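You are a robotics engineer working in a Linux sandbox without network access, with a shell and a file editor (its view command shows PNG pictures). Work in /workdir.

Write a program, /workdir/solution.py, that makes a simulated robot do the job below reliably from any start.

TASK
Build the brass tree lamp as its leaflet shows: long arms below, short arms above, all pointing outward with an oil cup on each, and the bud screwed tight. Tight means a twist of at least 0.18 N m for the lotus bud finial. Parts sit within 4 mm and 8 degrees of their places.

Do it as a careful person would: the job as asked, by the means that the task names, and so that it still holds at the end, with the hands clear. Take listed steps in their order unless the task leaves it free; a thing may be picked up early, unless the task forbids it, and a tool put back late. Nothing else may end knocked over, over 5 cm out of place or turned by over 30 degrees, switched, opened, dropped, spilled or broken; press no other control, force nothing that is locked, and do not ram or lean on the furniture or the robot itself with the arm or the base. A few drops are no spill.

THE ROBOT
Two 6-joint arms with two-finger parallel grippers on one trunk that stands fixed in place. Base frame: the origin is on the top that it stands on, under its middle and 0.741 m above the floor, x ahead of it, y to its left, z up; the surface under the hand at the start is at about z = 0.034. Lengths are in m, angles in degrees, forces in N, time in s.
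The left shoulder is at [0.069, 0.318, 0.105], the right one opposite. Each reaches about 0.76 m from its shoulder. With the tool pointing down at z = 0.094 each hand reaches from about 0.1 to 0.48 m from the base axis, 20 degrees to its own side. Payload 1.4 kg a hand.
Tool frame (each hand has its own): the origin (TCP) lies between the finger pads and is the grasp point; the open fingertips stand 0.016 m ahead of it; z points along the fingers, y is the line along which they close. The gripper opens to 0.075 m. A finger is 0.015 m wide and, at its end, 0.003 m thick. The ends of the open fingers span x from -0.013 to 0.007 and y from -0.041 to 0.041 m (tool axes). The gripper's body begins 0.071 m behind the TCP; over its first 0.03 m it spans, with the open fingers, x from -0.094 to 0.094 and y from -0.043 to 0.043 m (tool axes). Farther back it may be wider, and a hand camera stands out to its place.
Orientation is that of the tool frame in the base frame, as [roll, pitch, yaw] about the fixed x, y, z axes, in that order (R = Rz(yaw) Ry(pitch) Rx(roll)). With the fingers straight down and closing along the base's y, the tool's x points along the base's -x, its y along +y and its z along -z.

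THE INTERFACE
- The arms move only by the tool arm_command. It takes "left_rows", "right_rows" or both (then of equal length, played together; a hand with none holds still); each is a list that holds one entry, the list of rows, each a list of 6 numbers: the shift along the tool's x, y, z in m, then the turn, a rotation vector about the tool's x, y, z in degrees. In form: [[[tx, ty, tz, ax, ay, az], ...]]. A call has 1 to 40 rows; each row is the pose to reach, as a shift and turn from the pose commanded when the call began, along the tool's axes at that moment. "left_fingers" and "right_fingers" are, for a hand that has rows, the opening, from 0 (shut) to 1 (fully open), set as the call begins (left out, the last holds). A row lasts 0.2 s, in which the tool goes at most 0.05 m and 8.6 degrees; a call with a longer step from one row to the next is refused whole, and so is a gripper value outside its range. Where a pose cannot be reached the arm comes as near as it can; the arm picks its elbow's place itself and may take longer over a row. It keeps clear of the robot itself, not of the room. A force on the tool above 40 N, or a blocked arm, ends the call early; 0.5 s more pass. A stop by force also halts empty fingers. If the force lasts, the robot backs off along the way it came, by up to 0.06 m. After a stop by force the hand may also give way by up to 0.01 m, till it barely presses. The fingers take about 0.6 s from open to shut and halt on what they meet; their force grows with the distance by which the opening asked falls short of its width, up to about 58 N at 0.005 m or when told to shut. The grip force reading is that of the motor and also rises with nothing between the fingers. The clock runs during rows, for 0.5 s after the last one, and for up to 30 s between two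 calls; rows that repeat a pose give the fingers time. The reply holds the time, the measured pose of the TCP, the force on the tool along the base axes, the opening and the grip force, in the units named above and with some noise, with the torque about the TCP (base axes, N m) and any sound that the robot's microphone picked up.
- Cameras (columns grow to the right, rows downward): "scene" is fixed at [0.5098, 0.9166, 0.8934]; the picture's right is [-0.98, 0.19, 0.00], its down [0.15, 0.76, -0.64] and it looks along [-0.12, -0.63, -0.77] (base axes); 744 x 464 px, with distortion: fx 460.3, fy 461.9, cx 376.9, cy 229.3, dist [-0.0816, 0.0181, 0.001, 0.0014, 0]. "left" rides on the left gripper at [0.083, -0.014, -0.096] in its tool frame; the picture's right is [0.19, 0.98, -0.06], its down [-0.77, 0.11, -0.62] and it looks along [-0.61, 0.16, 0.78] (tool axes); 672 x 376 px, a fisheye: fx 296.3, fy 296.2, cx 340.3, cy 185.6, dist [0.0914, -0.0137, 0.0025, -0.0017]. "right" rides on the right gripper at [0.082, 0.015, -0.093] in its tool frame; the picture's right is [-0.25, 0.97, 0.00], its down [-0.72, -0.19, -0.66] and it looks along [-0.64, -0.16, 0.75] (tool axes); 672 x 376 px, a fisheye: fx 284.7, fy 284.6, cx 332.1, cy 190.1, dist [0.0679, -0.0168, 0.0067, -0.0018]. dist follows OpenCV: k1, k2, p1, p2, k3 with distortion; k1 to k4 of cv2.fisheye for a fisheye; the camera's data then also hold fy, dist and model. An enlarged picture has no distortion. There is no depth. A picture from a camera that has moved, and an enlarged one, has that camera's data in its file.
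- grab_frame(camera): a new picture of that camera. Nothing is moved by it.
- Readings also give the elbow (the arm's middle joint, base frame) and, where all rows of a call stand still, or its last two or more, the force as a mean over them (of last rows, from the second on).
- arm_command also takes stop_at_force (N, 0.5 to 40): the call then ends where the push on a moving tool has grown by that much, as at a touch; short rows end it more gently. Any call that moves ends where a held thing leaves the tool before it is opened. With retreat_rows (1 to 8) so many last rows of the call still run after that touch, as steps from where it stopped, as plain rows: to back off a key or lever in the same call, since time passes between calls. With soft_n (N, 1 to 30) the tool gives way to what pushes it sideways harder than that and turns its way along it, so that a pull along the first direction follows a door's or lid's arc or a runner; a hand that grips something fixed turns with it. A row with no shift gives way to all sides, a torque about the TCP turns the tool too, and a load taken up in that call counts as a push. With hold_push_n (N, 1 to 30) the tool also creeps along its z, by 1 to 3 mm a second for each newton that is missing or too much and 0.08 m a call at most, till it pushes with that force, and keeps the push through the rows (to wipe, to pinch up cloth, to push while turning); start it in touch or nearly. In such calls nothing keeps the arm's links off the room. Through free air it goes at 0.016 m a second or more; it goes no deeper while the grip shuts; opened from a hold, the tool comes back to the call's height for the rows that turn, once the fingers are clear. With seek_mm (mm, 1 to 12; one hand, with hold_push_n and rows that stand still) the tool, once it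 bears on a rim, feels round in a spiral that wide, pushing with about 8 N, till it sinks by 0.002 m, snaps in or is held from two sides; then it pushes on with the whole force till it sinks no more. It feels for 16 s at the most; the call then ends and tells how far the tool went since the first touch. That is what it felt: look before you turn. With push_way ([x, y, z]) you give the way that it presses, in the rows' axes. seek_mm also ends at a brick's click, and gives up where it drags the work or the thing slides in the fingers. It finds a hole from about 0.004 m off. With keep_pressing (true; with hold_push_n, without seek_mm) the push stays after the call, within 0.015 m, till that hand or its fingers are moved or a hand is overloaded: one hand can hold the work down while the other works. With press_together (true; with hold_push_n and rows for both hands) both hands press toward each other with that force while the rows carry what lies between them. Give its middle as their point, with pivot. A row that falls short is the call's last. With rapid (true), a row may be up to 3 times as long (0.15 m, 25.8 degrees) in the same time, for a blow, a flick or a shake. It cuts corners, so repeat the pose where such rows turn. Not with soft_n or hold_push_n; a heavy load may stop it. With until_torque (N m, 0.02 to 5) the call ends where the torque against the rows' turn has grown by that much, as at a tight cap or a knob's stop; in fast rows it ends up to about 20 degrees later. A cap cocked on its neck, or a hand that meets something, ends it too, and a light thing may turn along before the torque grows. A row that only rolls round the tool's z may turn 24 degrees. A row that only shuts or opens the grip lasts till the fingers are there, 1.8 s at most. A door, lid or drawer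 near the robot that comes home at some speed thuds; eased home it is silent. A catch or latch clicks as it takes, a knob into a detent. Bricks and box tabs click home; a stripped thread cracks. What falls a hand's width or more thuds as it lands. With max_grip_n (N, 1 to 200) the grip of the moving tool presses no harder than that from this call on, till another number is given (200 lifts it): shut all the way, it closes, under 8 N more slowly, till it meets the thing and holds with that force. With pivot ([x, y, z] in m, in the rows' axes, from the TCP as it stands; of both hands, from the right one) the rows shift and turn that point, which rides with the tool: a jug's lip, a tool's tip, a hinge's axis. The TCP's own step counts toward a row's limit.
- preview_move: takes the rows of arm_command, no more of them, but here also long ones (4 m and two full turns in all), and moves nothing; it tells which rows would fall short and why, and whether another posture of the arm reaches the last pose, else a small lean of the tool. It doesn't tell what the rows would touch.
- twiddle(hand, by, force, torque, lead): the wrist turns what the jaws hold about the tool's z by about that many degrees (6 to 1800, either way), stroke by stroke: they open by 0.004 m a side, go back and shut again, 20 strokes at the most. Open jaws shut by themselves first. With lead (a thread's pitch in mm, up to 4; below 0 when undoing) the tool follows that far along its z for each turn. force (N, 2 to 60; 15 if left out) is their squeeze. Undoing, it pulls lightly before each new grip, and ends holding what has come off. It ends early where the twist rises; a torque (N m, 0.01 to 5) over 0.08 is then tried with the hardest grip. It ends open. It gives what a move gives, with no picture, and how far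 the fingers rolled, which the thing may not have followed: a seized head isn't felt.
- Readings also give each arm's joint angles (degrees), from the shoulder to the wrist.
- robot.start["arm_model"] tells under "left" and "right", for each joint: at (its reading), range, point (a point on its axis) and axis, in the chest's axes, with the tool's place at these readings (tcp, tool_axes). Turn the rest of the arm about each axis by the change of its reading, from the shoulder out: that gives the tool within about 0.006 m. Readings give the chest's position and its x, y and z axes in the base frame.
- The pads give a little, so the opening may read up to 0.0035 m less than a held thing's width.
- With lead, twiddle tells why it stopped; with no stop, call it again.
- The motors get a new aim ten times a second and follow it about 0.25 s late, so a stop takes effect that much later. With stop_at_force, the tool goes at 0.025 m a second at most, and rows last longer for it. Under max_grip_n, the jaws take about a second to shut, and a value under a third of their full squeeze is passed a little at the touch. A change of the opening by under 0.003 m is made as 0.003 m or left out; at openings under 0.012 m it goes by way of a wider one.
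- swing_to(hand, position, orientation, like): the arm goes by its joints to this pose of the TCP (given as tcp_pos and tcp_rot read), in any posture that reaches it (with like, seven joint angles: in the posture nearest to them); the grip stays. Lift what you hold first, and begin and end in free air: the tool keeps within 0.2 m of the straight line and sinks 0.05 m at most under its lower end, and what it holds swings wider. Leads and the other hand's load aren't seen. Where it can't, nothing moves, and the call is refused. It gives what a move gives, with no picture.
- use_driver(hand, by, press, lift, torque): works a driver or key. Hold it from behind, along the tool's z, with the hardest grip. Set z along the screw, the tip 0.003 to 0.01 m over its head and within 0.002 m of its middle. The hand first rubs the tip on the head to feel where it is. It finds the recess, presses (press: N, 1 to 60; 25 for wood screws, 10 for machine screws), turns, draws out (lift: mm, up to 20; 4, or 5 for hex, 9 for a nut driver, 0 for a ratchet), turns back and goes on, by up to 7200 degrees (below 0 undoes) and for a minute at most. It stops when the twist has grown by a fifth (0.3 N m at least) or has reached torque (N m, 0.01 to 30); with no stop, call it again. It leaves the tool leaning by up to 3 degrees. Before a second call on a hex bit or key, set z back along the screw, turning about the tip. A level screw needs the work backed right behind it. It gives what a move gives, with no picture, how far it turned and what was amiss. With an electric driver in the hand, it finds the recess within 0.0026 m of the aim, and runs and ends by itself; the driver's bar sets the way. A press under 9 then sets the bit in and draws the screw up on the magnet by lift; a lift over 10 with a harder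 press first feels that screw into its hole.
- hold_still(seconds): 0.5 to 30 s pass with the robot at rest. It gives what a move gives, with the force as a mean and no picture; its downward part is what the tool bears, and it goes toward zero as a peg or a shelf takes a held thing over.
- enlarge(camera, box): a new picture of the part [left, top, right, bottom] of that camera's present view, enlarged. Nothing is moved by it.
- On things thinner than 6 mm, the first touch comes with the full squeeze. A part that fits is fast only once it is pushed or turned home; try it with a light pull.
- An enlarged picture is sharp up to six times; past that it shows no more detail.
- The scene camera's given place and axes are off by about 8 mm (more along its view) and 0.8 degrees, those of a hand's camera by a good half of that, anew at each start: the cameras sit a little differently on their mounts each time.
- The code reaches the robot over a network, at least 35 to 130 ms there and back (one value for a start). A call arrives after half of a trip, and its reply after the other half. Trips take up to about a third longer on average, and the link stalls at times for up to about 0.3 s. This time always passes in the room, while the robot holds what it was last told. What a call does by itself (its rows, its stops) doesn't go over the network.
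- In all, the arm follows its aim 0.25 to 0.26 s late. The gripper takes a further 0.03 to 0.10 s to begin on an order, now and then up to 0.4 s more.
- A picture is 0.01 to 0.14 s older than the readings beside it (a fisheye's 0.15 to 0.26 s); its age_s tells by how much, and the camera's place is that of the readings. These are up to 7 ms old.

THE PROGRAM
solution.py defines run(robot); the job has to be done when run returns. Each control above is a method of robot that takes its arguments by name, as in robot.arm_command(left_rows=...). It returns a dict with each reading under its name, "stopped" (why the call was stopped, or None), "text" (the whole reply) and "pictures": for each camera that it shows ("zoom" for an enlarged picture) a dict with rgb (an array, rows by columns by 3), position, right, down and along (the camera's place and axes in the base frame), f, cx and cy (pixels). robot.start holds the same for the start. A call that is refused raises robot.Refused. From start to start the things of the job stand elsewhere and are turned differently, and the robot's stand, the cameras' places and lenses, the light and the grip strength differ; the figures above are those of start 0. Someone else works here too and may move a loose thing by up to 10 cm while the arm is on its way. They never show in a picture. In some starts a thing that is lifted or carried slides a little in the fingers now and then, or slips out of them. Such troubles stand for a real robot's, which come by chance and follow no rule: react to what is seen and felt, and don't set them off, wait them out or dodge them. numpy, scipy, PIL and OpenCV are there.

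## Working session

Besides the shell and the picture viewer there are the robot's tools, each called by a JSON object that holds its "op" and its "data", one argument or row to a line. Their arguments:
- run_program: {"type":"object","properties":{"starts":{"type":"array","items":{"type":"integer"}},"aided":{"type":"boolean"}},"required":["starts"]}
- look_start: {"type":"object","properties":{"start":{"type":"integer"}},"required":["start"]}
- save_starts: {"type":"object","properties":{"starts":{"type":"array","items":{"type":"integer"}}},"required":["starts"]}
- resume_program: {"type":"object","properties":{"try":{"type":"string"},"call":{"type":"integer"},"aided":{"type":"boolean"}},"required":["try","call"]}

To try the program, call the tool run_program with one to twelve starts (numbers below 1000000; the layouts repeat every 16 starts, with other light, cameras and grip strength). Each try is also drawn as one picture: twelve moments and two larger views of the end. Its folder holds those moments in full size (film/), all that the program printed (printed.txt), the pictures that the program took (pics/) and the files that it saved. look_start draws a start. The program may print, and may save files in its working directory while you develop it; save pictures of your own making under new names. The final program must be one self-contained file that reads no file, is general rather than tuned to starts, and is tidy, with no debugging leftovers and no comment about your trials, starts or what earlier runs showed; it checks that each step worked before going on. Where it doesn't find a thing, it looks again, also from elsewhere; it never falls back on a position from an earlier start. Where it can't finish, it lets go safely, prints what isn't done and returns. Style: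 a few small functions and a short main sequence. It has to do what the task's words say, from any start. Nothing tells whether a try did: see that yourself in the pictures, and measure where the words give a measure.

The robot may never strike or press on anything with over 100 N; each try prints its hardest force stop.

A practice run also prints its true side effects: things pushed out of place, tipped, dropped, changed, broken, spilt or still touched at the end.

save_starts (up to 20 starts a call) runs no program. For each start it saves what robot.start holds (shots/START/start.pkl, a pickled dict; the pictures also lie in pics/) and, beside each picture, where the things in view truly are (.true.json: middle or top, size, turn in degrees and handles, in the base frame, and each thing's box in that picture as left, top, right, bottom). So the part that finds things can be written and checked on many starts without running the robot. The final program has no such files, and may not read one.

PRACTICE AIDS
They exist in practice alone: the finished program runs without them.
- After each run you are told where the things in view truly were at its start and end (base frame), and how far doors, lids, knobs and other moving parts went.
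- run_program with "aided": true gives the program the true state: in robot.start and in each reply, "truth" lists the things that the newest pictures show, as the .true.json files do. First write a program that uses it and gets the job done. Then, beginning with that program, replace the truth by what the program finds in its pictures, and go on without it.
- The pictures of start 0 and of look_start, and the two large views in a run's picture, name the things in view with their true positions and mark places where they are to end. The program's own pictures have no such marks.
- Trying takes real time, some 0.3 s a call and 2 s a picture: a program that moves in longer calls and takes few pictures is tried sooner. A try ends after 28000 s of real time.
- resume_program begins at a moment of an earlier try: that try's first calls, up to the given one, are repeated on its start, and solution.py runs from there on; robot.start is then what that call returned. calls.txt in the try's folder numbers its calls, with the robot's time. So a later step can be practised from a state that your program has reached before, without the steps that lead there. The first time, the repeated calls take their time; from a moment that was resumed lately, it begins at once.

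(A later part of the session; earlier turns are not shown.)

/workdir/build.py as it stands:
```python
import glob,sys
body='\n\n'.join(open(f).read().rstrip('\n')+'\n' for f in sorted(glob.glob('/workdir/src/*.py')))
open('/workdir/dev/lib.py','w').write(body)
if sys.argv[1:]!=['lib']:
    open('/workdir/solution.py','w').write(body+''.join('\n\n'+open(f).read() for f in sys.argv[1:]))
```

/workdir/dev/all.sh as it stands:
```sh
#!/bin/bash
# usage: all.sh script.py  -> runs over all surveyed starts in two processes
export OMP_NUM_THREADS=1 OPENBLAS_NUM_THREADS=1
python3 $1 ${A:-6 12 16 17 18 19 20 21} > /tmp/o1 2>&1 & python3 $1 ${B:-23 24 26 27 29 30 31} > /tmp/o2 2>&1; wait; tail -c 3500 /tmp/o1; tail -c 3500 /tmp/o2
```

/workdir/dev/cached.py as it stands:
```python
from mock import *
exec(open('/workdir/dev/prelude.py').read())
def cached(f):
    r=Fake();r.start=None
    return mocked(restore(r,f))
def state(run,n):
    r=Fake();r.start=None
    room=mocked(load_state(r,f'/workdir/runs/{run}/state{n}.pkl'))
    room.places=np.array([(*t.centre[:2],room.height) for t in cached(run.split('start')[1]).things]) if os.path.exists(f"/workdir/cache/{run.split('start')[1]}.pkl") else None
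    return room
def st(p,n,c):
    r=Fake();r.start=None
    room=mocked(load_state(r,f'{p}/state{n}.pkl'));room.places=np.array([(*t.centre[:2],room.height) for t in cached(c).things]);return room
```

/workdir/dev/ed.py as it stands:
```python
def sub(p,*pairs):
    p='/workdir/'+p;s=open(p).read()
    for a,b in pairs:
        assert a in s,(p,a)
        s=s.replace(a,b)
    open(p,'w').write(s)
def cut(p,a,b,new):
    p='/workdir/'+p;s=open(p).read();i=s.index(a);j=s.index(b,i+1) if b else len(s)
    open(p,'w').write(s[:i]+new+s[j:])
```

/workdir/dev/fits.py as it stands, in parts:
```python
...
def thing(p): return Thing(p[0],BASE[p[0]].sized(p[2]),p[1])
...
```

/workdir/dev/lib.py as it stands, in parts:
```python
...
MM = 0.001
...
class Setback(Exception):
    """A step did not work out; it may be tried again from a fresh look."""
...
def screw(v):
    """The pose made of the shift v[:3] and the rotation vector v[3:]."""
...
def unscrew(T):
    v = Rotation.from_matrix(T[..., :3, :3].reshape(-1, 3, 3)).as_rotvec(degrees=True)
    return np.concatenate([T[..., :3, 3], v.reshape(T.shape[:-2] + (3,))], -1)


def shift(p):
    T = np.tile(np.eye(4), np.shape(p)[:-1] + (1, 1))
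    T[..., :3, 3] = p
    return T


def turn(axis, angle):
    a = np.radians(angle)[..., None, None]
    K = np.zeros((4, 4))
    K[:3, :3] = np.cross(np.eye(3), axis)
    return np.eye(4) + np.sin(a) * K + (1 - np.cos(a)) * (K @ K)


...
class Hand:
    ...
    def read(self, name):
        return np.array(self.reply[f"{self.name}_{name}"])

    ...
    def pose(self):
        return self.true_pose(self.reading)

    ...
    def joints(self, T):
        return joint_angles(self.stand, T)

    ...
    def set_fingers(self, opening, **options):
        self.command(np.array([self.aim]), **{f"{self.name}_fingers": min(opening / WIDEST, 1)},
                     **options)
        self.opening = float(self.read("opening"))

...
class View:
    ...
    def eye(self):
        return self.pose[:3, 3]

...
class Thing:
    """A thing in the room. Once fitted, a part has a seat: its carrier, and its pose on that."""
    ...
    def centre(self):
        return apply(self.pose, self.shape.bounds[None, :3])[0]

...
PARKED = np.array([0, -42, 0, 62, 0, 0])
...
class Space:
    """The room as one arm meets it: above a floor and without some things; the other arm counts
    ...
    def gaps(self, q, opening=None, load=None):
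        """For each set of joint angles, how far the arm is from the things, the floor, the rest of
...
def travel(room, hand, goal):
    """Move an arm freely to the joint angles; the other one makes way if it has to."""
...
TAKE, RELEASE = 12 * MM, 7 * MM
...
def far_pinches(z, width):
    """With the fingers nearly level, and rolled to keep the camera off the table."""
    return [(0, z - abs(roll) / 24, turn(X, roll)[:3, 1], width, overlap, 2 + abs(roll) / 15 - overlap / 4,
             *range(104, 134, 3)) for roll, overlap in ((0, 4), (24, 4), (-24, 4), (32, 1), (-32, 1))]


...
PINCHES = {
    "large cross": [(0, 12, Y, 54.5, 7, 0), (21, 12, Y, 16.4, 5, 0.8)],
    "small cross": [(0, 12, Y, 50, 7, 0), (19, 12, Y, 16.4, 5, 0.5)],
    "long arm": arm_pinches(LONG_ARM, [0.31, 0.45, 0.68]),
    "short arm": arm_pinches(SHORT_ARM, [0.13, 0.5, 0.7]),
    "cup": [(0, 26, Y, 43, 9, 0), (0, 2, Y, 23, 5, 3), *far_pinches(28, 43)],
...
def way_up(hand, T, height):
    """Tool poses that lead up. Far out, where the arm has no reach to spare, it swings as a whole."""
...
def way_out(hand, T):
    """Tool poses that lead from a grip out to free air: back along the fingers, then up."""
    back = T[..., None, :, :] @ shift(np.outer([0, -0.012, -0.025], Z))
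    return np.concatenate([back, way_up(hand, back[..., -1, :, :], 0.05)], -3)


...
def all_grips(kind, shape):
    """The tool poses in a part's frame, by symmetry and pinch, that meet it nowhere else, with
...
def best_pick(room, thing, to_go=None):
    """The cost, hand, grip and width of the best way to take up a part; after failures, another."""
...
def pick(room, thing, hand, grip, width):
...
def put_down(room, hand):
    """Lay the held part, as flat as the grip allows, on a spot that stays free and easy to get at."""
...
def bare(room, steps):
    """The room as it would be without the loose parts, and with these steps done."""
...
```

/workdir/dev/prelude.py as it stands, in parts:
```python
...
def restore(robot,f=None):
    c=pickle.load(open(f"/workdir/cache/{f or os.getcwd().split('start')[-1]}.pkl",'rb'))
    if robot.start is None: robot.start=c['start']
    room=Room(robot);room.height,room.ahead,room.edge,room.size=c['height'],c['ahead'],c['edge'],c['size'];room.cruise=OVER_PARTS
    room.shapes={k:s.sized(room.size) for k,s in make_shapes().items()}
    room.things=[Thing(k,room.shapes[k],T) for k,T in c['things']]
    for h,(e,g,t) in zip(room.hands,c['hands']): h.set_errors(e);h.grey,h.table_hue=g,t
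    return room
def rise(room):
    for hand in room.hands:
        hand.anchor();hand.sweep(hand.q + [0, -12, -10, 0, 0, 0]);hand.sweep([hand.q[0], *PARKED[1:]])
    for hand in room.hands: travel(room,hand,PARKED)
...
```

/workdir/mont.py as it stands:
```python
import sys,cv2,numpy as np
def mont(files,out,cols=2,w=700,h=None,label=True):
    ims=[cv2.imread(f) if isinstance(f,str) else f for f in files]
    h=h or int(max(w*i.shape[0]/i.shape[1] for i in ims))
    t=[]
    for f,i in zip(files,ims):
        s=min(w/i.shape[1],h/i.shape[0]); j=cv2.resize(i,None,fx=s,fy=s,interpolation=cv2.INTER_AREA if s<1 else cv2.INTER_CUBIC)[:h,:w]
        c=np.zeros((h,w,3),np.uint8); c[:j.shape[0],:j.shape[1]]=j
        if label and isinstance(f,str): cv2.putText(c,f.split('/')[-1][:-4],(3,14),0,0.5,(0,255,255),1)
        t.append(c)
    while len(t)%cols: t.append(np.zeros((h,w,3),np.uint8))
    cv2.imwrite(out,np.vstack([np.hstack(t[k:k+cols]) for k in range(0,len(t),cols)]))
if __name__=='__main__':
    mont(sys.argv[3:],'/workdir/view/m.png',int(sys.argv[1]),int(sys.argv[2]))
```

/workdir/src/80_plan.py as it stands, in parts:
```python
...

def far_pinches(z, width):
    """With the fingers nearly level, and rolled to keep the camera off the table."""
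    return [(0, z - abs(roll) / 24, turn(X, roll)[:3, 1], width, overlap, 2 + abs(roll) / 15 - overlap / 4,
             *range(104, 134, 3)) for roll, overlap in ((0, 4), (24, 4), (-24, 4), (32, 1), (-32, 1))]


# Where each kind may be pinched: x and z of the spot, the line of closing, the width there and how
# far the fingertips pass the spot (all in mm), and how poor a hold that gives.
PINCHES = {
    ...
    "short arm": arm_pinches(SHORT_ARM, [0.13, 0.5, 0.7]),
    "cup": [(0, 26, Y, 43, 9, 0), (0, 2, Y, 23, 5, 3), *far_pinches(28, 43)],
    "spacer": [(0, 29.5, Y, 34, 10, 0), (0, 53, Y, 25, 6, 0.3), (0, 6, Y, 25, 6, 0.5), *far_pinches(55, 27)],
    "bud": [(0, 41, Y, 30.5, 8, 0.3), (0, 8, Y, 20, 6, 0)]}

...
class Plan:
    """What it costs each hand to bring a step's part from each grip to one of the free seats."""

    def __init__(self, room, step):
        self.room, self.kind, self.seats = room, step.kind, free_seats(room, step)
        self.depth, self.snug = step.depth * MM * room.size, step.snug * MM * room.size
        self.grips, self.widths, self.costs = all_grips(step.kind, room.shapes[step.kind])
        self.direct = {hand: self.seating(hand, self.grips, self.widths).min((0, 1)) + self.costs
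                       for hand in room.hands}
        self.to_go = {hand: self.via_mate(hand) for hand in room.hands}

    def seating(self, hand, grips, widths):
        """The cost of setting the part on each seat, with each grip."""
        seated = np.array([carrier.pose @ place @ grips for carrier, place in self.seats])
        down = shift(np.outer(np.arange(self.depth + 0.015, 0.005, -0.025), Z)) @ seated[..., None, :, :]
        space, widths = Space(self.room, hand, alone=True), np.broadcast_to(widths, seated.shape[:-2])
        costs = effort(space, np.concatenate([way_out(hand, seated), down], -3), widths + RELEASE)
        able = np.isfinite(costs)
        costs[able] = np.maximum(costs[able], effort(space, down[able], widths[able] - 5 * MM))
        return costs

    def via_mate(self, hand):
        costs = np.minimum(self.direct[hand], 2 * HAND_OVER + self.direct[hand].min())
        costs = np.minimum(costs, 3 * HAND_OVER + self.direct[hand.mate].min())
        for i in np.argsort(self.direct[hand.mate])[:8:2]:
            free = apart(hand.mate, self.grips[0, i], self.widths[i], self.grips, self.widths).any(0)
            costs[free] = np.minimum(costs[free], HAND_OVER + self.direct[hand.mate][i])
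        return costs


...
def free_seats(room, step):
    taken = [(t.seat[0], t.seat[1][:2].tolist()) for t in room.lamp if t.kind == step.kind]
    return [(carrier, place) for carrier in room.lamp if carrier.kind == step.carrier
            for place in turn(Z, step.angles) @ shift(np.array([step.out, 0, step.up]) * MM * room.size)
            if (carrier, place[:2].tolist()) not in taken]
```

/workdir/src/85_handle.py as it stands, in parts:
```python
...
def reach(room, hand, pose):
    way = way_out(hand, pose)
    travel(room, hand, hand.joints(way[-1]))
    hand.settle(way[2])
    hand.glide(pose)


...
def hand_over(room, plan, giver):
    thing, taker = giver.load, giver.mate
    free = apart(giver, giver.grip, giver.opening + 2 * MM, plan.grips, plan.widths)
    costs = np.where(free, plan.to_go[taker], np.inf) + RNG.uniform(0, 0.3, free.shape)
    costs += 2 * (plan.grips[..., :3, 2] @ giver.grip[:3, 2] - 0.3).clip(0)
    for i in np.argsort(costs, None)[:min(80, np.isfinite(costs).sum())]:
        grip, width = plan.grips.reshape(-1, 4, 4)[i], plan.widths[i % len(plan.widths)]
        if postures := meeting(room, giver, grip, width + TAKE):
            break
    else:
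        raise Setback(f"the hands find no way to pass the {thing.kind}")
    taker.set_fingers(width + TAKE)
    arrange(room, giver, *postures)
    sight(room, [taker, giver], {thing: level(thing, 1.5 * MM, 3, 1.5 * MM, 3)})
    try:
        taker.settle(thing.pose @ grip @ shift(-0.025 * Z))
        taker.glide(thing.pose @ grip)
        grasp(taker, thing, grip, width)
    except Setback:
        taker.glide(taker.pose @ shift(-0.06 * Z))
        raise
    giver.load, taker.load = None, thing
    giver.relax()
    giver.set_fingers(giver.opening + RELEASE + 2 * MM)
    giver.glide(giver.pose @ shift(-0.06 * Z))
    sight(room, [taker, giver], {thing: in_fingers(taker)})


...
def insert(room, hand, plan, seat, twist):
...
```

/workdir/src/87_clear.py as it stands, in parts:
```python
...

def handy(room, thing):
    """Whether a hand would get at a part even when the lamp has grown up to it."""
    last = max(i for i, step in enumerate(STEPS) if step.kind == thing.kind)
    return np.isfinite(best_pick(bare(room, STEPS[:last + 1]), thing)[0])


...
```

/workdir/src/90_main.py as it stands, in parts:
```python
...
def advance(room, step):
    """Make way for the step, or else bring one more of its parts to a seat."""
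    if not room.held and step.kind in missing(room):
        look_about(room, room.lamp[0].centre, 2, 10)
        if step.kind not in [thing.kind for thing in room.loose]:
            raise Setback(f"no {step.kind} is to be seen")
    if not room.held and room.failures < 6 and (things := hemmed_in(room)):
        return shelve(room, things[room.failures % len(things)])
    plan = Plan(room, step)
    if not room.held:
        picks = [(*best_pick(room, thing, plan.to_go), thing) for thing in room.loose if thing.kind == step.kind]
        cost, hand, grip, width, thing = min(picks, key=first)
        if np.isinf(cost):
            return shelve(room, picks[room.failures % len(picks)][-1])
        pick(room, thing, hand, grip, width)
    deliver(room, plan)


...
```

```bash
cd /workdir; cat > dev/main_q.py <<'E'
def grasp(hand, thing, grip, width):
    hand.set_fingers(0);print('  opening %.1f of %.1f'%(hand.opening*1e3,width*1e3))
    if not 2.5*MM < hand.opening < width + 6 * MM:
        hand.set_fingers(width + TAKE)
        raise Setback(f"the fingers missed the {thing.kind}")
    hand.grip = grip @ screw(unscrew(inv(thing.pose @ grip) @ hand.pose) * [1, 0, 1, 0, 1, 0])
def wall(ps,x=9): return [(x,23,s*turn(Y,-p)[:3,2],20,0,3,-90-p) for s in (1,-1) for p in ps]
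def run(robot):
    room=restore(robot);things=room.things
    room.places=np.array([(*t.centre[:2],room.height) for t in things])
    rise(room)
    n=os.getcwd().split('start')[-1]
    R=lambda t:min(norm((t.centre-h.stand[:3,3])[:2]) for h in room.hands)
    cups=sorted([t for t in room.loose if t.kind=='cup' and t.pose[2,2]>.9],key=lambda t:-R(t))
    old=PINCHES['cup'];fp=far_pinches(28,43)
    jobs={'19':[(cups[0],wall([15,20,25,30])),(cups[1],fp[3:]),(cups[2],wall([30]))],'21':[(cups[0],wall([15,20,25,30],10.5)),(cups[1],fp[1:3]),(cups[2],wall([35]))],'6':[(cups[0],wall([15,20,25,30],7.5)),(cups[1],fp[3:]),(cups[2],wall([20]))],
      '27':[(next(t for t in room.loose if t.kind=='spacer'),old),(cups[0],wall([25])),(cups[1],fp[1:3])]}[n]
    for t,p in jobs:
        try:
            PINCHES['cup']=p;all_grips.cache_clear()
            c,h,g,w=best_pick(room,t);print(t.kind,'r%.2f'%R(t),'cost %.1f w%.0f'%(c,w*1e3),'pitch %.0f roll %.0f'%tuple(np.degrees(np.arcsin(g[2,[2,1]]))),'fit',NFIT[0])
            if np.isinf(c): continue
            pick(room,t,h,g,w);print('  in hand',unscrew(inv(g)@h.grip)*[1e3,1e3,1e3,1,1,1],'q%.2f'%t.quality)
            put_down(room,h);print('  down',t.pose[:3,2],'q%.2f'%t.quality)
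        except Setback as e:
            print('SETBACK',e)
            if h.load: break
    for h in room.hands: travel(room,h,PARKED)
E
python3 build.py dev/prelude.py dev/trace.py dev/main_q.py; cd dev; A="6 21" B="19 27" timeout 570 ./all.sh dry.py
```

```text
cup r0.70 cost inf w19 pitch -15 roll 75 fit 0
cup r0.58 cost 2.0 w35 pitch -34 roll -32 fit 0
  in hand [ 0.  0. -0. -0.  0. -0.] q0.00
  down [ 0. -0.  1.] q0.00
cup r0.50 cost inf w18 pitch -20 roll 70 fit 0
== 6 cpu 3 calls 18 rows 168 {'pick': 1, 'hand_over': 0, 'insert': 0, 'put_down': 1, 'drag': 0} {}
cup r0.71 cost 2.4 w17 pitch -30 roll -60 fit 0
  in hand [-0.  0.  0. -0. -0. -0.] q0.00
  down [ 0. -0.  1.] q0.00
cup r0.66 cost 1.3 w38 pitch -37 roll 24 fit 0
  in hand [ 0. -0.  0. -0.  0. -0.] q0.00
  down [-0.  0.  1.] q0.00
cup r0.40 cost 2.2 w18 pitch -35 roll 55 fit 0
  in hand [ 0.  0.  0. -0. -0. -0.] q0.00
  down [ 0. -0.  1.] q0.00
== 21 cpu 7 calls 44 rows 407 {'pick': 3, 'hand_over': 0, 'insert': 0, 'put_down': 3, 'drag': 0} {}
cup r0.71 cost inf w17 pitch -15 roll 75 fit 0
cup r0.54 cost 1.9 w34 pitch -34 roll -32 fit 0
  in hand [ 0.  0. -0. -0. -0. -0.] q0.00
  down [-0.  0.  1.] q0.00
cup r0.46 cost inf w18 pitch -30 roll 60 fit 0
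== 19 cpu 2 calls 18 rows 169 {'pick': 1, 'hand_over': 0, 'insert': 0, 'put_down': 1, 'drag': 0} {}
spacer r0.72 cost 1.6 w28 pitch -26 roll -24 fit 0
  in hand [ 0.    0.01 -0.01  0.   -0.   -0.  ] q0.00
  down [ 0. -0.  1.] q0.00
cup r0.54 cost inf w19 pitch -25 roll 65 fit 0
cup r0.52 cost 1.4 w41 pitch -37 roll -24 fit 0
  in hand [-0. -0. -0. -0. -0.  0.] q0.00
  down [0. 0. 1.] q0.00
== 27 cpu 4 calls 29 rows 269 {'pick': 2, 'hand_over': 0, 'insert': 0, 'put_down': 2, 'drag': 0} {}
```

```bash
cd /workdir/dev; cat > /tmp/a.py <<'E'
from cached import *
import lib
def wall(ps,x=9): return [(x,23,s*turn(Y,-p)[:3,2],20,0,3,-90-p) for s in (1,-1) for p in ps]
np.set_printoptions(precision=0)
for n in (6,19,21):
  room=cached(n);h=room.hands[0]
  R=lambda t:min(norm((t.centre-h.stand[:3,3])[:2]) for h in room.hands)
  t=max([t for t in room.loose if t.kind=='cup'],key=R)
  for p in (15,20,25,30,35,40):
    PINCHES['cup']=wall([p]);all_grips.cache_clear();g,w,c=all_grips('cup',room.shapes['cup'])
    T=(t.pose@g).reshape(-1,4,4)
    for r in (room,bare(room,[])):
      ways=np.concatenate([way_out(h,T),way_up(h,T,.07)],1)
      G=Space(r,h,-2*MM,alone=True).gaps(h.joints(ways),w[0]+TAKE).min(1)
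      print(n,p,G[G.min(1).argmax()]*1e3,end='   ')
    print()
E
OMP_NUM_THREADS=1 python3 - < /tmp/a.py
```

```text
6 15 [  -1.    4.  213. 1106.  438.  203.   10.]   6 15 [   2.    4.  213. 1106.  438.  203.   10.]   
6 20 [  -1.    8.  228. 1146.  378.  221.   42.]   6 20 [   4.    8.  213. 1109.  439.  195.   10.]   
6 25 [   3.    8.  213. 1112.  436.  186.   10.]   6 25 [   3.    8.  213. 1112.  436.  186.   10.]   
6 30 [   1.    7.  214. 1114.  429.  179.   10.]   6 30 [   3.    9.  228. 1148.  394.  224.   42.]   
6 35 [   1.   10.  228. 1147.  405.  223.   42.]   6 35 [   1.   10.  228. 1147.  405.  223.   42.]   
6 40 [  -3.    3.  217. 1119.  411.  165.   10.]   6 40 [  -3.    3.  217. 1119.  411.  165.   10.]   
19 15 [ -14.    2.  184. 1101.  396.  145.   10.]   19 15 [ -11.    2.  184. 1101.  396.  145.   10.]   
19 20 [ -11.    4.  185. 1104.  387.  138.   10.]   19 20 [ -11.    4.  185. 1104.  387.  138.   10.]   
19 25 [  -5.   10.  194. 1115.  458.  221.   27.]   19 25 [  -5.   10.  194. 1115.  458.  221.   27.]   
19 30 [   1.   10.  194. 1108.  462.  212.   10.]   19 30 [   1.   10.  194. 1108.  462.  212.   10.]   
19 35 [   2.   11.  208. 1136.  424.  222.   43.]   19 35 [   6.   11.  202. 1127.  446.  218.   39.]   
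19 40 [   3.   12.  201. 1117.  458.  208.   16.]   19 40 [  11.   12.  201. 1117.  458.  208.   16.]   
21 15 [  -7.    2.  230. 1141.  396.  220.   46.]   21 15 [  30.    4.  240. 1115.  422.  164.   10.]   
21 20 [  -5.    7.  230. 1143.  400.  223.   47.]   21 20 [  24.    7.  235. 1138.  433.  226.   45.]   
21 25 [  -3.    8.  229. 1143.  407.  224.   48.]   21 25 [  27.    8.  235. 1137.  439.  225.   40.]   
21 30 [   2.    8.  223. 1145.  402.  224.   40.]   21 30 [  30.    9.  234. 1136.  447.  221.   32.]   
21 35 [   2.    9.  229. 1141.  427.  221.   43.]   21 35 [  30.    9.  234. 1130.  456.  215.   18.]   
21 40 [   4.    9.  233. 1123.  467.  203.   10.]   21 40 [  12.   10.  228. 1137.  441.  211.   12.]   
```

```bash
cd /workdir; python3 - <<'E'
s=open('dev/main_q.py').read()
a=s.index("    jobs=");b=s.index("    for t,p in jobs")
s=s[:a]+"""    W=[25,30,35,40]
    jobs={'19':[(cups[0],wall(W,10.5)),(cups[1],fp[3:]),(cups[3],wall([40],9))],'21':[(cups[0],wall(W,10.5)),(cups[1],fp[1:3]),(cups[2],wall([35]))],'6':[(cups[0],wall(W,9)+wall(W,12)),(cups[1],wall([25],9)),(cups[2],wall([35,40],12))],
      '27':[(next(t for t in room.loose if t.kind=='spacer'),old),(cups[0],wall([30,35,40],7.5)),(cups[1],fp[3:])]}[n]
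"""+s[b:]
open('dev/main_q.py','w').write(s)
E
python3 build.py dev/prelude.py dev/trace.py dev/main_q.py; cd dev; A="6 21" B="19 27" timeout 570 ./all.sh dry.py | grep -v '^  '
```

```text
cup r0.70 cost 2.2 w17 pitch -35 roll 55 fit 0
cup r0.58 cost inf w18 pitch -25 roll 65 fit 0
cup r0.50 cost 4.5 w18 pitch -40 roll -50 fit 0
== 6 cpu 4 calls 31 rows 291 {'pick': 2, 'hand_over': 0, 'insert': 0, 'put_down': 2, 'drag': 0} {}
cup r0.71 cost 1.6 w18 pitch -40 roll 50 fit 0
cup r0.66 cost 1.3 w38 pitch -37 roll 24 fit 0
cup r0.40 cost 2.2 w18 pitch -35 roll 55 fit 0
== 21 cpu 6 calls 44 rows 392 {'pick': 3, 'hand_over': 0, 'insert': 0, 'put_down': 3, 'drag': 0} {}
cup r0.71 cost 1.6 w18 pitch -40 roll 50 fit 0
cup r0.54 cost 1.9 w34 pitch -34 roll -32 fit 0
cup r0.46 cost 1.8 w19 pitch -40 roll 50 fit 0
== 19 cpu 6 calls 42 rows 402 {'pick': 3, 'hand_over': 0, 'insert': 0, 'put_down': 3, 'drag': 0} {}
spacer r0.72 cost 1.6 w28 pitch -26 roll -24 fit 0
cup r0.54 cost inf w20 pitch -30 roll 60 fit 0
cup r0.52 cost 2.3 w35 pitch -34 roll -32 fit 0
== 27 cpu 5 calls 29 rows 259 {'pick': 2, 'hand_over': 0, 'insert': 0, 'put_down': 2, 'drag': 0} {}
```

{"op": "run_program", "data": {
  "starts": [19,6,21,27],
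  "aided": true
}}

```text
start 19: the program ran to its end; ended at 131 s after 60 calls; force stops 0; side effects: none; picture: runs/036_start19/film.png
truly, at the start (base frame, m): lamp foot middle [0.242, 0.347, 0.084], turned 81.0 degrees; large cross middle [0.605, 0.138, 0.008], turned -127.0 degrees; long lamp arm middle [0.723, 0.448, 0.005], turned 13.0 degrees; oil cup middle [0.327, 0.168, 0.012], turned 11.0 degrees; long lamp arm middle [0.663, 0.546, 0.005], turned 178.0 degrees; oil cup middle [0.188, 0.171, 0.012], turned -67.0 degrees; long lamp arm middle [0.44, 0.241, 0.005], turned -81.0 degrees; oil cup middle [0.521, 0.34, 0.012], turned -175.0 degrees; long lamp arm middle [0.478, 0.429, 0.005], turned 2.0 degrees; oil cup middle [0.547, 0.526, 0.012], turned -27.0 degrees; small cross middle [0.392, 0.103, 0.008], turned -142.0 degrees; short lamp arm middle [0.278, 0.108, 0.005], turned 138.0 degrees; oil cup middle [0.773, 0.253, 0.012], turned 96.0 degrees; short lamp arm middle [0.482, 0.258, 0.005], turned -63.0 degrees; oil cup middle [0.496, 0.155, 0.012], turned -85.0 degrees; short lamp arm middle [0.439, -0.051, 0.005], turned 152.0 degrees
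truly, at the end (base frame, m): lamp foot middle [0.242, 0.347, 0.084], turned 81.0 degrees; large cross middle [0.605, 0.138, 0.008], turned -127.0 degrees; long lamp arm middle [0.723, 0.448, 0.005], turned 13.0 degrees; oil cup middle [0.327, 0.168, 0.012], turned 11.0 degrees; long lamp arm middle [0.663, 0.546, 0.005], turned 178.0 degrees; oil cup middle [0.188, 0.171, 0.012], turned -67.0 degrees; long lamp arm middle [0.44, 0.241, 0.005], turned -81.0 degrees; oil cup middle [0.521, 0.34, 0.012], turned -175.0 degrees; long lamp arm middle [0.478, 0.429, 0.005], turned 2.0 degrees; oil cup middle [0.472, 0.054, 0.012], turned -42.0 degrees; small cross middle [0.392, 0.103, 0.008], turned -142.0 degrees; short lamp arm middle [0.278, 0.108, 0.005], turned 138.0 degrees; oil cup middle [0.809, 0.297, 0.012], turned 92.0 degrees; short lamp arm middle [0.482, 0.258, 0.005], turned -63.0 degrees; oil cup middle [0.493, 0.142, 0.012], turned -95.0 degrees; short lamp arm middle [0.439, -0.051, 0.005], turned 152.0 degrees
cup r0.71 cost 1.6 w18 pitch -40 roll 50 fit 0
SETBACK the cup is not where it should be
cup r0.54 cost 1.9 w34 pitch -34 roll -32 fit 7
  opening 4.5 of 34.0
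  in hand [ -6.58   8.02  -1.77 -19.95  13.56   5.62] q0.70
  down [0. 0. 1.] q0.96
cup r0.46 cost 1.8 w19 pitch -40 roll 50 fit 16
  opening 4.0 of 19.0
  in hand [ 4.73  4.72 -1.61 35.77 -7.   -1.36] q0.93
  down [-0. -0.  1.] q0.95

start 6: the program ran to its end; ended at 105 s after 48 calls; force stops 0; side effects: none; picture: runs/036_start6/film.png
truly, at the start (base frame, m): lamp foot middle [0.257, 0.356, 0.085], turned 64.0 degrees; large cross middle [0.472, 0.185, 0.004], turned -3.0 degrees; long lamp arm middle [0.514, 0.472, 0.001], turned -81.0 degrees; oil cup middle [0.56, 0.334, 0.009], turned 103.0 degrees; long lamp arm middle [0.824, 0.425, 0.001], turned -100.0 degrees; oil cup middle [0.41, 0.221, 0.009], turned -64.0 degrees; long lamp arm middle [0.581, 0.249, 0.024], turned -23.0 degrees; oil cup middle [0.575, 0.565, 0.009], turned 162.0 degrees; long lamp arm middle [0.547, 0.065, 0.001], turned -58.0 degrees; oil cup middle [0.743, 0.464, 0.009], turned -140.0 degrees; small cross middle [0.368, 0.455, 0.004], turned -130.0 degrees; short lamp arm middle [0.212, 0.19, 0.001], turned 174.0 degrees; oil cup middle [0.395, 0.068, 0.009], turned -39.0 degrees; short lamp arm middle [0.412, -0.107, 0.001], turned 113.0 degrees; oil cup middle [0.151, 0.241, 0.009], turned -114.0 degrees; short lamp arm middle [0.169, -0.025, 0.001], turned -130.0 degrees
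truly, at the end (base frame, m): lamp foot middle [0.257, 0.356, 0.085], turned 64.0 degrees; large cross middle [0.472, 0.185, 0.004], turned -3.0 degrees; long lamp arm middle [0.514, 0.472, 0.001], turned -81.0 degrees; oil cup middle [0.402, 0.148, 0.009], turned 125.0 degrees; long lamp arm middle [0.824, 0.425, 0.001], turned -100.0 degrees; oil cup middle [0.41, 0.221, 0.009], turned -64.0 degrees; long lamp arm middle [0.581, 0.249, 0.024], turned -23.0 degrees; oil cup middle [0.575, 0.565, 0.009], turned 162.0 degrees; long lamp arm middle [0.547, 0.065, 0.001], turned -58.0 degrees; oil cup middle [0.334, 0.127, 0.009], turned 173.0 degrees; small cross middle [0.368, 0.455, 0.004], turned -130.0 degrees; short lamp arm middle [0.212, 0.19, 0.001], turned 174.0 degrees; oil cup middle [0.395, 0.068, 0.009], turned -39.0 degrees; short lamp arm middle [0.412, -0.107, 0.001], turned 113.0 degrees; oil cup middle [0.151, 0.241, 0.009], turned -114.0 degrees; short lamp arm middle [0.169, -0.025, 0.001], turned -130.0 degrees
cup r0.70 cost 2.2 w17 pitch -35 roll 55 fit 0
  opening 3.8 of 17.0
  in hand [ 6.91  7.88 -5.14 35.92 -6.4  12.8 ] q0.55
  down [-0. -0.  1.] q0.93
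cup r0.58 cost inf w18 pitch -25 roll 65 fit 9
cup r0.50 cost 4.5 w18 pitch -40 roll -50 fit 9
  opening 3.5 of 18.0
  in hand [  3.09  -7.48  -4.54 -34.81  -6.65   4.79] q0.94
  down [ 0. -0.  1.] q0.97

start 21: the program ran to its end; ended at 81 s after 40 calls; force stops 0; side effects: tl long cup3 is still touched; picture: runs/036_start21/film.png
truly, at the start (base frame, m): lamp foot middle [0.36, 0.15, 0.078], turned -143.0 degrees; large cross middle [0.563, 0.406, 0.003], turned 148.0 degrees; long lamp arm middle [0.555, 0.337, 0.0], turned 52.0 degrees; oil cup middle [0.768, 0.348, 0.007], turned 174.0 degrees; long lamp arm middle [0.451, 0.197, 0.0], turned 137.0 degrees; oil cup middle [0.428, 0.344, 0.007], turned 118.0 degrees; long lamp arm middle [0.6, 0.516, 0.0], turned 177.0 degrees; oil cup middle [0.181, 0.267, 0.007], turned -123.0 degrees; long lamp arm middle [0.518, 0.079, 0.0], turned -112.0 degrees; oil cup middle [0.705, 0.44, 0.007], turned -16.0 degrees; small cross middle [0.078, 0.167, 0.003], turned 140.0 degrees; short lamp arm middle [0.451, -0.055, 0.0], turned -111.0 degrees; oil cup middle [0.156, 0.031, 0.007], turned 94.0 degrees; short lamp arm middle [0.377, -0.165, 0.0], turned 167.0 degrees; oil cup middle [0.352, -0.022, 0.007], turned -33.0 degrees; short lamp arm middle [0.287, -0.214, 0.0], turned 62.0 degrees
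truly, at the end (base frame, m): lamp foot middle [0.36, 0.15, 0.078], turned -143.0 degrees; large cross middle [0.563, 0.406, 0.003], turned 148.0 degrees; long lamp arm middle [0.555, 0.337, 0.0], turned 52.0 degrees; oil cup middle [0.494, 0.373, 0.007], turned -134.0 degrees; long lamp arm middle [0.451, 0.197, 0.0], turned 137.0 degrees; oil cup middle [0.428, 0.344, 0.007], turned 118.0 degrees; long lamp arm middle [0.6, 0.516, 0.0], turned 177.0 degrees; oil cup middle [0.181, 0.267, 0.007], turned -123.0 degrees; long lamp arm middle [0.518, 0.079, 0.0], turned -112.0 degrees; oil cup middle [0.272, 0.31, 0.372], turned 8.0 degrees; small cross middle [0.078, 0.167, 0.003], turned 140.0 degrees; short lamp arm middle [0.451, -0.055, 0.0], turned -111.0 degrees; oil cup middle [0.156, 0.031, 0.007], turned 94.0 degrees; short lamp arm middle [0.377, -0.165, 0.0], turned 167.0 degrees; oil cup middle [0.352, -0.022, 0.007], turned -33.0 degrees; short lamp arm middle [0.287, -0.214, 0.0], turned 62.0 degrees
cup r0.71 cost 1.6 w18 pitch -40 roll 50 fit 0
  opening 3.6 of 18.0
  in hand [  7.67   5.82  -1.6   36.4  -13.23  10.37] q0.88
  down [-0. -0.  1.] q0.95
cup r0.66 cost 1.3 w38 pitch -37 roll 24 fit 8
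  opening 5.1 of 38.0
SETBACK the cup is not where it should be

start 27: the program ran to its end; ended at 107 s after 53 calls; force stops 0; side effects: tl short cup1 is still touched; picture: runs/036_start27/film.png
truly, at the start (base frame, m): lamp foot middle [0.362, 0.18, 0.083], turned -122.0 degrees; large cross middle [0.651, 0.536, 0.002], turned -57.0 degrees; long lamp arm middle [0.624, 0.344, 0.022], turned 17.0 degrees; oil cup middle [0.579, 0.431, 0.007], turned -113.0 degrees; long lamp arm middle [0.611, 0.096, -0.002], turned 72.0 degrees; oil cup middle [0.504, 0.253, 0.007], turned -25.0 degrees; long lamp arm middle [0.503, 0.122, -0.002], turned -137.0 degrees; oil cup middle [0.472, 0.328, 0.007], turned -164.0 degrees; long lamp arm middle [0.543, 0.537, -0.002], turned 26.0 degrees; oil cup middle [0.162, 0.184, 0.007], turned -149.0 degrees; small cross middle [0.296, 0.369, 0.002], turned 114.0 degrees; short lamp arm middle [0.066, -0.113, -0.001], turned -4.0 degrees; oil cup middle [0.142, 0.102, 0.007], turned -156.0 degrees; short lamp arm middle [0.31, -0.138, -0.001], turned -41.0 degrees; oil cup middle [0.491, 0.017, 0.007], turned 90.0 degrees; short lamp arm middle [0.186, -0.024, -0.001], turned -131.0 degrees
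truly, at the end (base frame, m): lamp foot middle [0.362, 0.18, 0.083], turned -122.0 degrees; large cross middle [0.651, 0.536, 0.002], turned -57.0 degrees; long lamp arm middle [0.624, 0.344, 0.022], turned 17.0 degrees; oil cup middle [0.482, 0.459, 0.007], turned -87.0 degrees; long lamp arm middle [0.611, 0.096, -0.002], turned 72.0 degrees; oil cup middle [0.504, 0.253, 0.007], turned -25.0 degrees; long lamp arm middle [0.503, 0.122, -0.002], turned -137.0 degrees; oil cup middle [0.472, 0.328, 0.007], turned -164.0 degrees; long lamp arm middle [0.543, 0.537, -0.002], turned 26.0 degrees; oil cup middle [0.162, 0.184, 0.007], turned -149.0 degrees; small cross middle [0.296, 0.369, 0.002], turned 114.0 degrees; short lamp arm middle [0.066, -0.113, -0.001], turned -4.0 degrees; oil cup middle [0.142, 0.102, 0.007], turned -156.0 degrees; short lamp arm middle [0.31, -0.138, -0.001], turned -41.0 degrees; oil cup middle [0.272, 0.288, 0.371], turned 54.0 degrees; short lamp arm middle [0.186, -0.024, -0.001], turned -131.0 degrees
spacer r0.72 cost 1.6 w28 pitch -26 roll -24 fit 0
  opening 0.0 of 28.0
SETBACK the fingers missed the spacer
cup r0.54 cost 3.7 w21 pitch -40 roll -50 fit 2
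  opening 4.5 of 21.0
  in hand [  1.1   -4.01  -3.84 -35.99  -4.75  15.4 ] q0.95
  down [-0. -0.  1.] q0.97
cup r0.52 cost 2.3 w35 pitch -34 roll -32 fit 10
  opening 5.1 of 35.0
SETBACK the cup is not where it should be
```

```bash
cd /workdir/dev; python3 fits.py 036_start27 1 2 -full; cp ../view/m.png ../view/a.png; cd ..; ls runs/036_start27/film | head -30; head -12 runs/036_start27/log.txt | cut -c1-180; python3 mont.py 3 480 runs/036_start27/film/0[1-3]*
```

```text
00_0s.png
01_11s.png
02_17s.png
03_30s.png
04_44s.png
05_50s.png
06_63s.png
07_69s.png
08_80s.png
09_91s.png
10_98s.png
11_107s.png
   7 pick spacer left
   8     fingers left 40.0 -> 39.9 0.1 F [ 0.5 -0.8 -0.1]
  11   fit1 spacer q0.90 [-2.6 -1.2  1.7] [ 0.2 -0.2  0.2]
  13     glide settle [-0.6  0.7 -2.1] [ 0.2  0.3 -0.1] z62.0 F [ 0.7 -0.2 -0.4] T [ 0.01 -0.02  0.02]
  15     glide settle [-0.3 -0.2 -2.3] [-0.1  0.1  0.1] z61.8 F [ 0.4  0.  -0.1] T [ 0.03  0.02 -0.02]
  16     glide settle [0.1 0.1 0.9] [-0.  -0.1  0. ] z65.0 F [1.4 0.4 0.1] T [0.   0.01 0.02]
  17     glide settle [ 1.  -0.1  3.6] [-0.1 -0.3 -0.1] z67.7 F [-1.2  0.  -0.6] T [ 0.02 -0.01 -0.01]
  19     glide pick [-0.  -0.4  0.9] [-0.1 -0.1 -0. ] z54.0 F [ 1.   0.3 -0.1] T [ 0.02  0.   -0.02]
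  20   fit2 spacer q0.88 [ 0.4  1.6 -0.2] [-0.   0.  -0.2]
  21     fingers left 0.0 -> 0.0 40.7 F [ 0.   0.5 -0.2]
  22     fingers left 40.0 -> 39.9 0.0 F [ 1.3  0.5 -0.4]
  22 SETBACK the fingers missed the spacer
```

View /workdir/view/a.png

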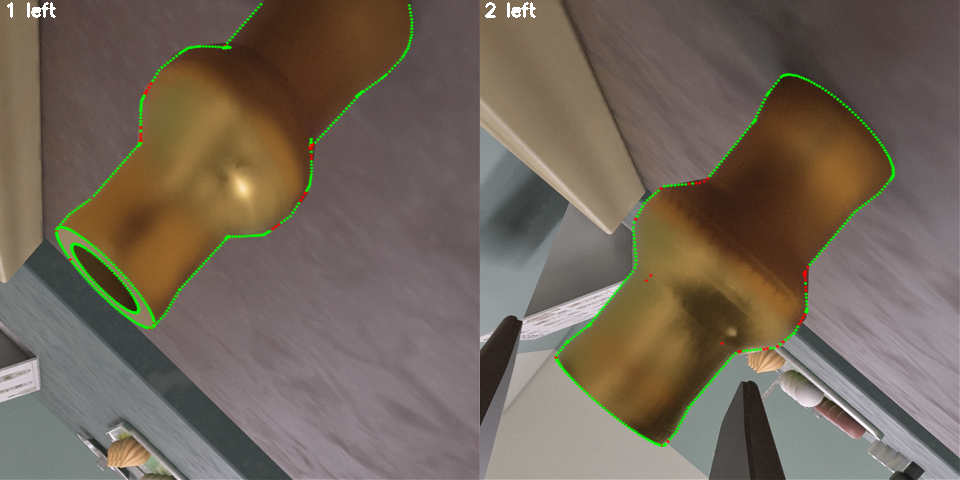

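View /workdir/view/m.png

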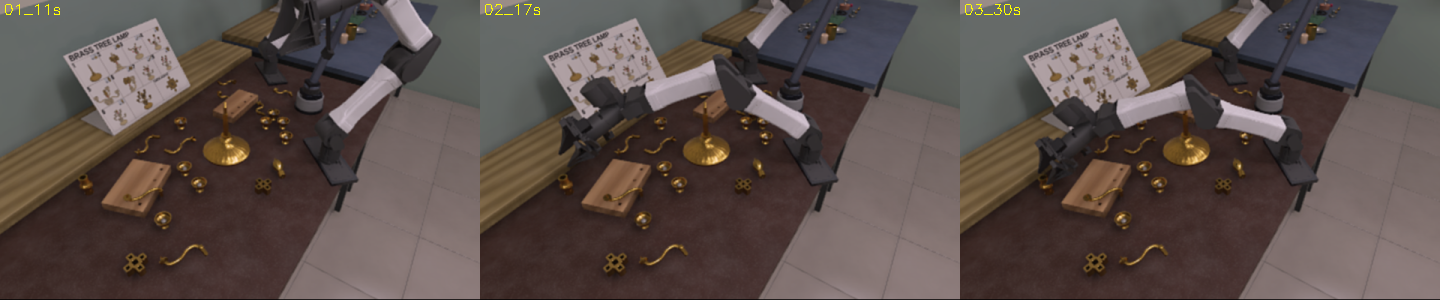

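```bash
cd /workdir/dev; cat > /tmp/a.py <<'E'
from cached import *
np.set_printoptions(precision=0)
def maxreach(room,t):
    r=bare(room,[]);r.things=[];r.edge=5;h=room.hands[0]
    for x in np.arange(.86,.6,-.005):
        T=t.pose.copy();T[:2,3]=x,.3
        if np.isfinite(best_pick(r,Thing(t.kind,t.shape,T))[0]): return round(x-.06,3)
room=cached(27);h=room.hands[0];t=next(t for t in room.loose if t.kind=='spacer')
for roll in (0,16,24,32,40):
  for z,ov in ((55,6),(54,9),(53,12)):
    PINCHES['spacer']=[(0,z,turn(X,s*roll)[:3,1],40,ov,2,*range(104,134,3)) for s in (1,-1)];all_grips.cache_clear()
    c,h,g,w=best_pick(room,t);print(roll,z,ov,'%.1f w%.0f'%(c,w*1e3),np.degrees(np.arcsin(g[2,[2,1]])),maxreach(room,t))
t=next(t for t in room.loose if t.kind=='cup')
for p in (20,25,30,35,40,50):
    PINCHES['cup']=[(10.5,23,s*turn(Y,-p)[:3,2],25,0,3,-90-p) for s in (1,-1)];all_grips.cache_clear();print('wall',p,maxreach(room,t),all_grips('cup',t.shape)[1]*1e3)
for P in ([(0, 26, Y, 43, 9, 0)],[(0,28,Y,43,4,1,*range(104,134,3))]):
    PINCHES['cup']=P;all_grips.cache_clear();print(maxreach(room,t))
E
OMP_NUM_THREADS=1 python3 - < /tmp/a.py
```

```text
0 55 6 inf w25 [-14.   0.] 0.73
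0 54 9 inf w25 [-14.   0.] 0.725
0 53 12 inf w25 [-14.   0.] 0.725
16 55 6 inf w26 [-13.  16.] 0.74
16 54 9 inf w26 [-13.  16.] 0.74
16 53 12 inf w27 [-13.  16.] 0.73
24 55 6 1.5 w28 [-26. -24.] 0.755
24 54 9 1.9 w28 [-26. -24.] 0.745
24 53 12 2.0 w29 [-24. -24.] 0.745
32 55 6 1.3 w29 [-17. -32.] 0.76
32 54 9 1.2 w36 [-27. -32.] 0.76
32 53 12 1.3 w37 [-27. -32.] 0.75
40 55 6 1.1 w38 [-15. -40.] 0.765
40 54 9 1.1 w41 [-22. -40.] 0.765
40 53 12 1.1 w41 [-17. -40.] 0.76
wall 20 0.79 [18. 18.]
wall 25 0.78 [18. 18.]
wall 30 0.77 [18. 18.]
wall 35 0.755 [19. 19.]
wall 40 0.74 [19. 19.]
wall 50 0.7 [21. 21.]
0.68
0.705
```

```bash
cd /workdir; cat > /tmp/e.py <<'E'
import sys;sys.path.insert(0,'/workdir/dev')
from ed import *
cut('src/80_plan.py','def far_pinches(z, width):','# Where each kind may be pinched','''LEVEL = range(104, 134, 3)
BY_WALL = [(10.5, 23, side * turn(Y, -dip)[:3, 2], 20, 0, 50 - dip / 2, -90 - dip)
           for side in (1, -1) for dip in (20, 25, 30, 35, 40, 50)]

''')
sub('src/80_plan.py',
("# far the fingertips pass the spot (all in mm), and how poor a hold that gives.","# far the fingertips pass the spot (all in mm), how poor a hold that gives, and perhaps from where."),
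("(0, 2, Y, 23, 5, 3), *far_pinches(28, 43)]","(0, 2, Y, 23, 5, 3), (0, 28, Y, 43, 6, 1, *LEVEL), *BY_WALL]"),
("(0, 6, Y, 25, 6, 0.5), *far_pinches(55, 27)]","(0, 6, Y, 25, 6, 0.5),\n               *[(0, 54, turn(X, roll)[:3, 1], 30, 12, 1 + abs(roll), *LEVEL) for roll in (0, 12, -12, 24, -24)]]"),
("""    def __init__(self, room, step):
        self.room, self.kind, self.seats = room, step.kind, free_seats(room, step)""","""    def __init__(self, room, step, seats):
        self.room, self.kind, self.seats = room, step.kind, seats"""),
("to one of the free seats.","to one of the seats."))
sub('src/85_handle.py',
("""    hand.set_fingers(0)
    if not max(width - 8 * MM, 3.5 * MM) < hand.opening < width + 6 * MM:
""","""    hand.set_fingers(0)
    by_wall = thing.kind == "cup" and abs(grip[2, 1]) > 0.5
    if not (2 * MM if by_wall else max(width - 8 * MM, 3.5 * MM)) < hand.opening < width + 6 * MM:
"""),
("""* [1, 0, 1, 0, 1, 0])
""","""* [1, 0, 1, 0, 1, 0])
    if by_wall:
        swing = np.sign(grip[2, 1]) * (76 + np.degrees(np.arcsin(grip[2, 2])))
        hand.grip = hand.grip @ shift(7 * MM * Z) @ turn(X, swing) @ shift(-9 * MM * Z)
"""),
("costs = np.where(free, plan.to_go[taker], np.inf)","costs = np.where(free & (plan.costs < 12.5), plan.to_go[taker], np.inf)"))
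sub('src/87_clear.py',
('''def handy(room, thing):''','''def next_seats(room, step):
    """The free seats, or only the one that its neighbours would make hard to reach."""
    seats, costs = free_seats(room, step), []
    for i in range(-len(seats), 0):
        last = bare(room, [step])
        seat = last.things.pop(i).seat
        costs.append(min(map(np.min, Plan(last, step, [seat]).direct.values())))
    return seats if max(costs) < 2.5 else [seats[np.argmax(costs)]]


def handy(room, thing):'''))
sub('src/90_main.py',("Plan(room, step)","Plan(room, step, next_seats(room, step))"))
E
python3 /tmp/e.py; python3 build.py lib; python3 - <<'E'
s=open('/workdir/dev/main_q.py').read()
s=s[s.index('def wall('):]
a=s.index("    old=PINCHES");b=s.index("    for t,p in jobs")
s=s[:a]+"""    old=PINCHES['cup'];sp=next(t for t in room.loose if t.kind=='spacer')
    if n!='27': PINCHES['spacer']=PINCHES['spacer'][-2:]
    jobs={'24':[(cups[0],wall([20,25],10.5)),(cups[1],wall([25,30],10.5)),(sp,old)],'21':[(cups[1],wall([20],10.5)),(cups[0],wall([25,30],10.5)),(cups[2],wall([50],10.5)),(sp,old)],
      '27':[(sp,old),(cups[0],wall([50],10.5)),(sp,old)],'17':[(cups[0],wall([20,25],10.5)),(cups[1],wall([25,30],10.5)),(sp,old)]}[n]
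"""+s[b:]
s=s.replace("[:3,2],20,0,3","[:3,2],21,0,3")
s=s.replace("print('  in hand',unscrew(inv(g)@h.grip)","print('  in hand',unscrew(inv(GR[0])@h.grip)")
s="GR=[0];_gr=grasp\ndef grasp(h,*a): _gr(h,*a);GR[0]=h.grip;print('  opening',h.opening)\n"+s.replace("    room=restore(robot)","    GR[0]=np.eye(4);room=restore(robot)")
open('/workdir/dev/main_q.py','w').write(s)
E
python3 build.py dev/prelude.py dev/trace.py dev/main_q.py; cd dev; A="24 21" B="17 27" timeout 570 ./all.sh dry.py | grep -v '^  [id]'
```

```text
cup r0.65 cost inf w18 pitch -20 roll 70 fit 0
cup r0.60 cost inf w18 pitch -25 roll 65 fit 0
spacer r0.28 cost 5.9 w28 pitch -21 roll -24 fit 0
== 24 cpu 3 calls 17 rows 143 {'pick': 1, 'hand_over': 0, 'insert': 0, 'put_down': 1, 'drag': 0} {}
cup r0.66 cost inf w16 pitch -20 roll 70 fit 0
cup r0.71 cost 2.4 w17 pitch -30 roll -60 fit 0
cup r0.40 cost 1.3 w20 pitch -50 roll -40 fit 0
spacer r0.34 cost 5.9 w29 pitch -32 roll -24 fit 0
== 21 cpu 8 calls 45 rows 405 {'pick': 3, 'hand_over': 0, 'insert': 0, 'put_down': 3, 'drag': 0} {}
cup r0.63 cost inf w18 pitch -20 roll 70 fit 0
cup r0.56 cost inf w18 pitch -25 roll 65 fit 0
spacer r0.40 cost 5.7 w29 pitch -21 roll 24 fit 0
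== 17 cpu 4 calls 17 rows 156 {'pick': 1, 'hand_over': 0, 'insert': 0, 'put_down': 1, 'drag': 0} {}
spacer r0.72 cost 6.4 w28 pitch -24 roll -24 fit 0
cup r0.54 cost 1.3 w21 pitch -50 roll 40 fit 0
spacer r0.43 cost 0.6 w34 pitch -50 roll 0 fit 0
== 27 cpu 9 calls 43 rows 382 {'pick': 3, 'hand_over': 0, 'insert': 0, 'put_down': 3, 'drag': 0} {}
```

```bash
cd /workdir; python3 - <<'E'
s=open('/workdir/dev/main_q.py').read()
s=s.replace("            c,h,g,w=best_pick(room,t);print","            if t.kind=='cup' and np.isinf(best_pick(room,t)[0]): t=min(cups,key=lambda t:best_pick(room,t)[0])\n            c,h,g,w=best_pick(room,t);print")
open('/workdir/dev/main_q.py','w').write(s)
E
python3 build.py dev/prelude.py dev/trace.py dev/main_q.py; cd dev; A="24" B="17" timeout 570 ./all.sh dry.py | grep -v '^  [id]'
```

```text
cup r0.65 cost inf w18 pitch -20 roll 70 fit 0
cup r0.65 cost inf w18 pitch -25 roll 65 fit 0
spacer r0.28 cost 5.9 w28 pitch -21 roll -24 fit 0
== 24 cpu 5 calls 17 rows 142 {'pick': 1, 'hand_over': 0, 'insert': 0, 'put_down': 1, 'drag': 0} {}
cup r0.63 cost inf w18 pitch -20 roll 70 fit 0
cup r0.63 cost inf w18 pitch -25 roll 65 fit 0
spacer r0.40 cost 5.7 w29 pitch -21 roll 24 fit 0
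== 17 cpu 5 calls 17 rows 153 {'pick': 1, 'hand_over': 0, 'insert': 0, 'put_down': 1, 'drag': 0} {}
```

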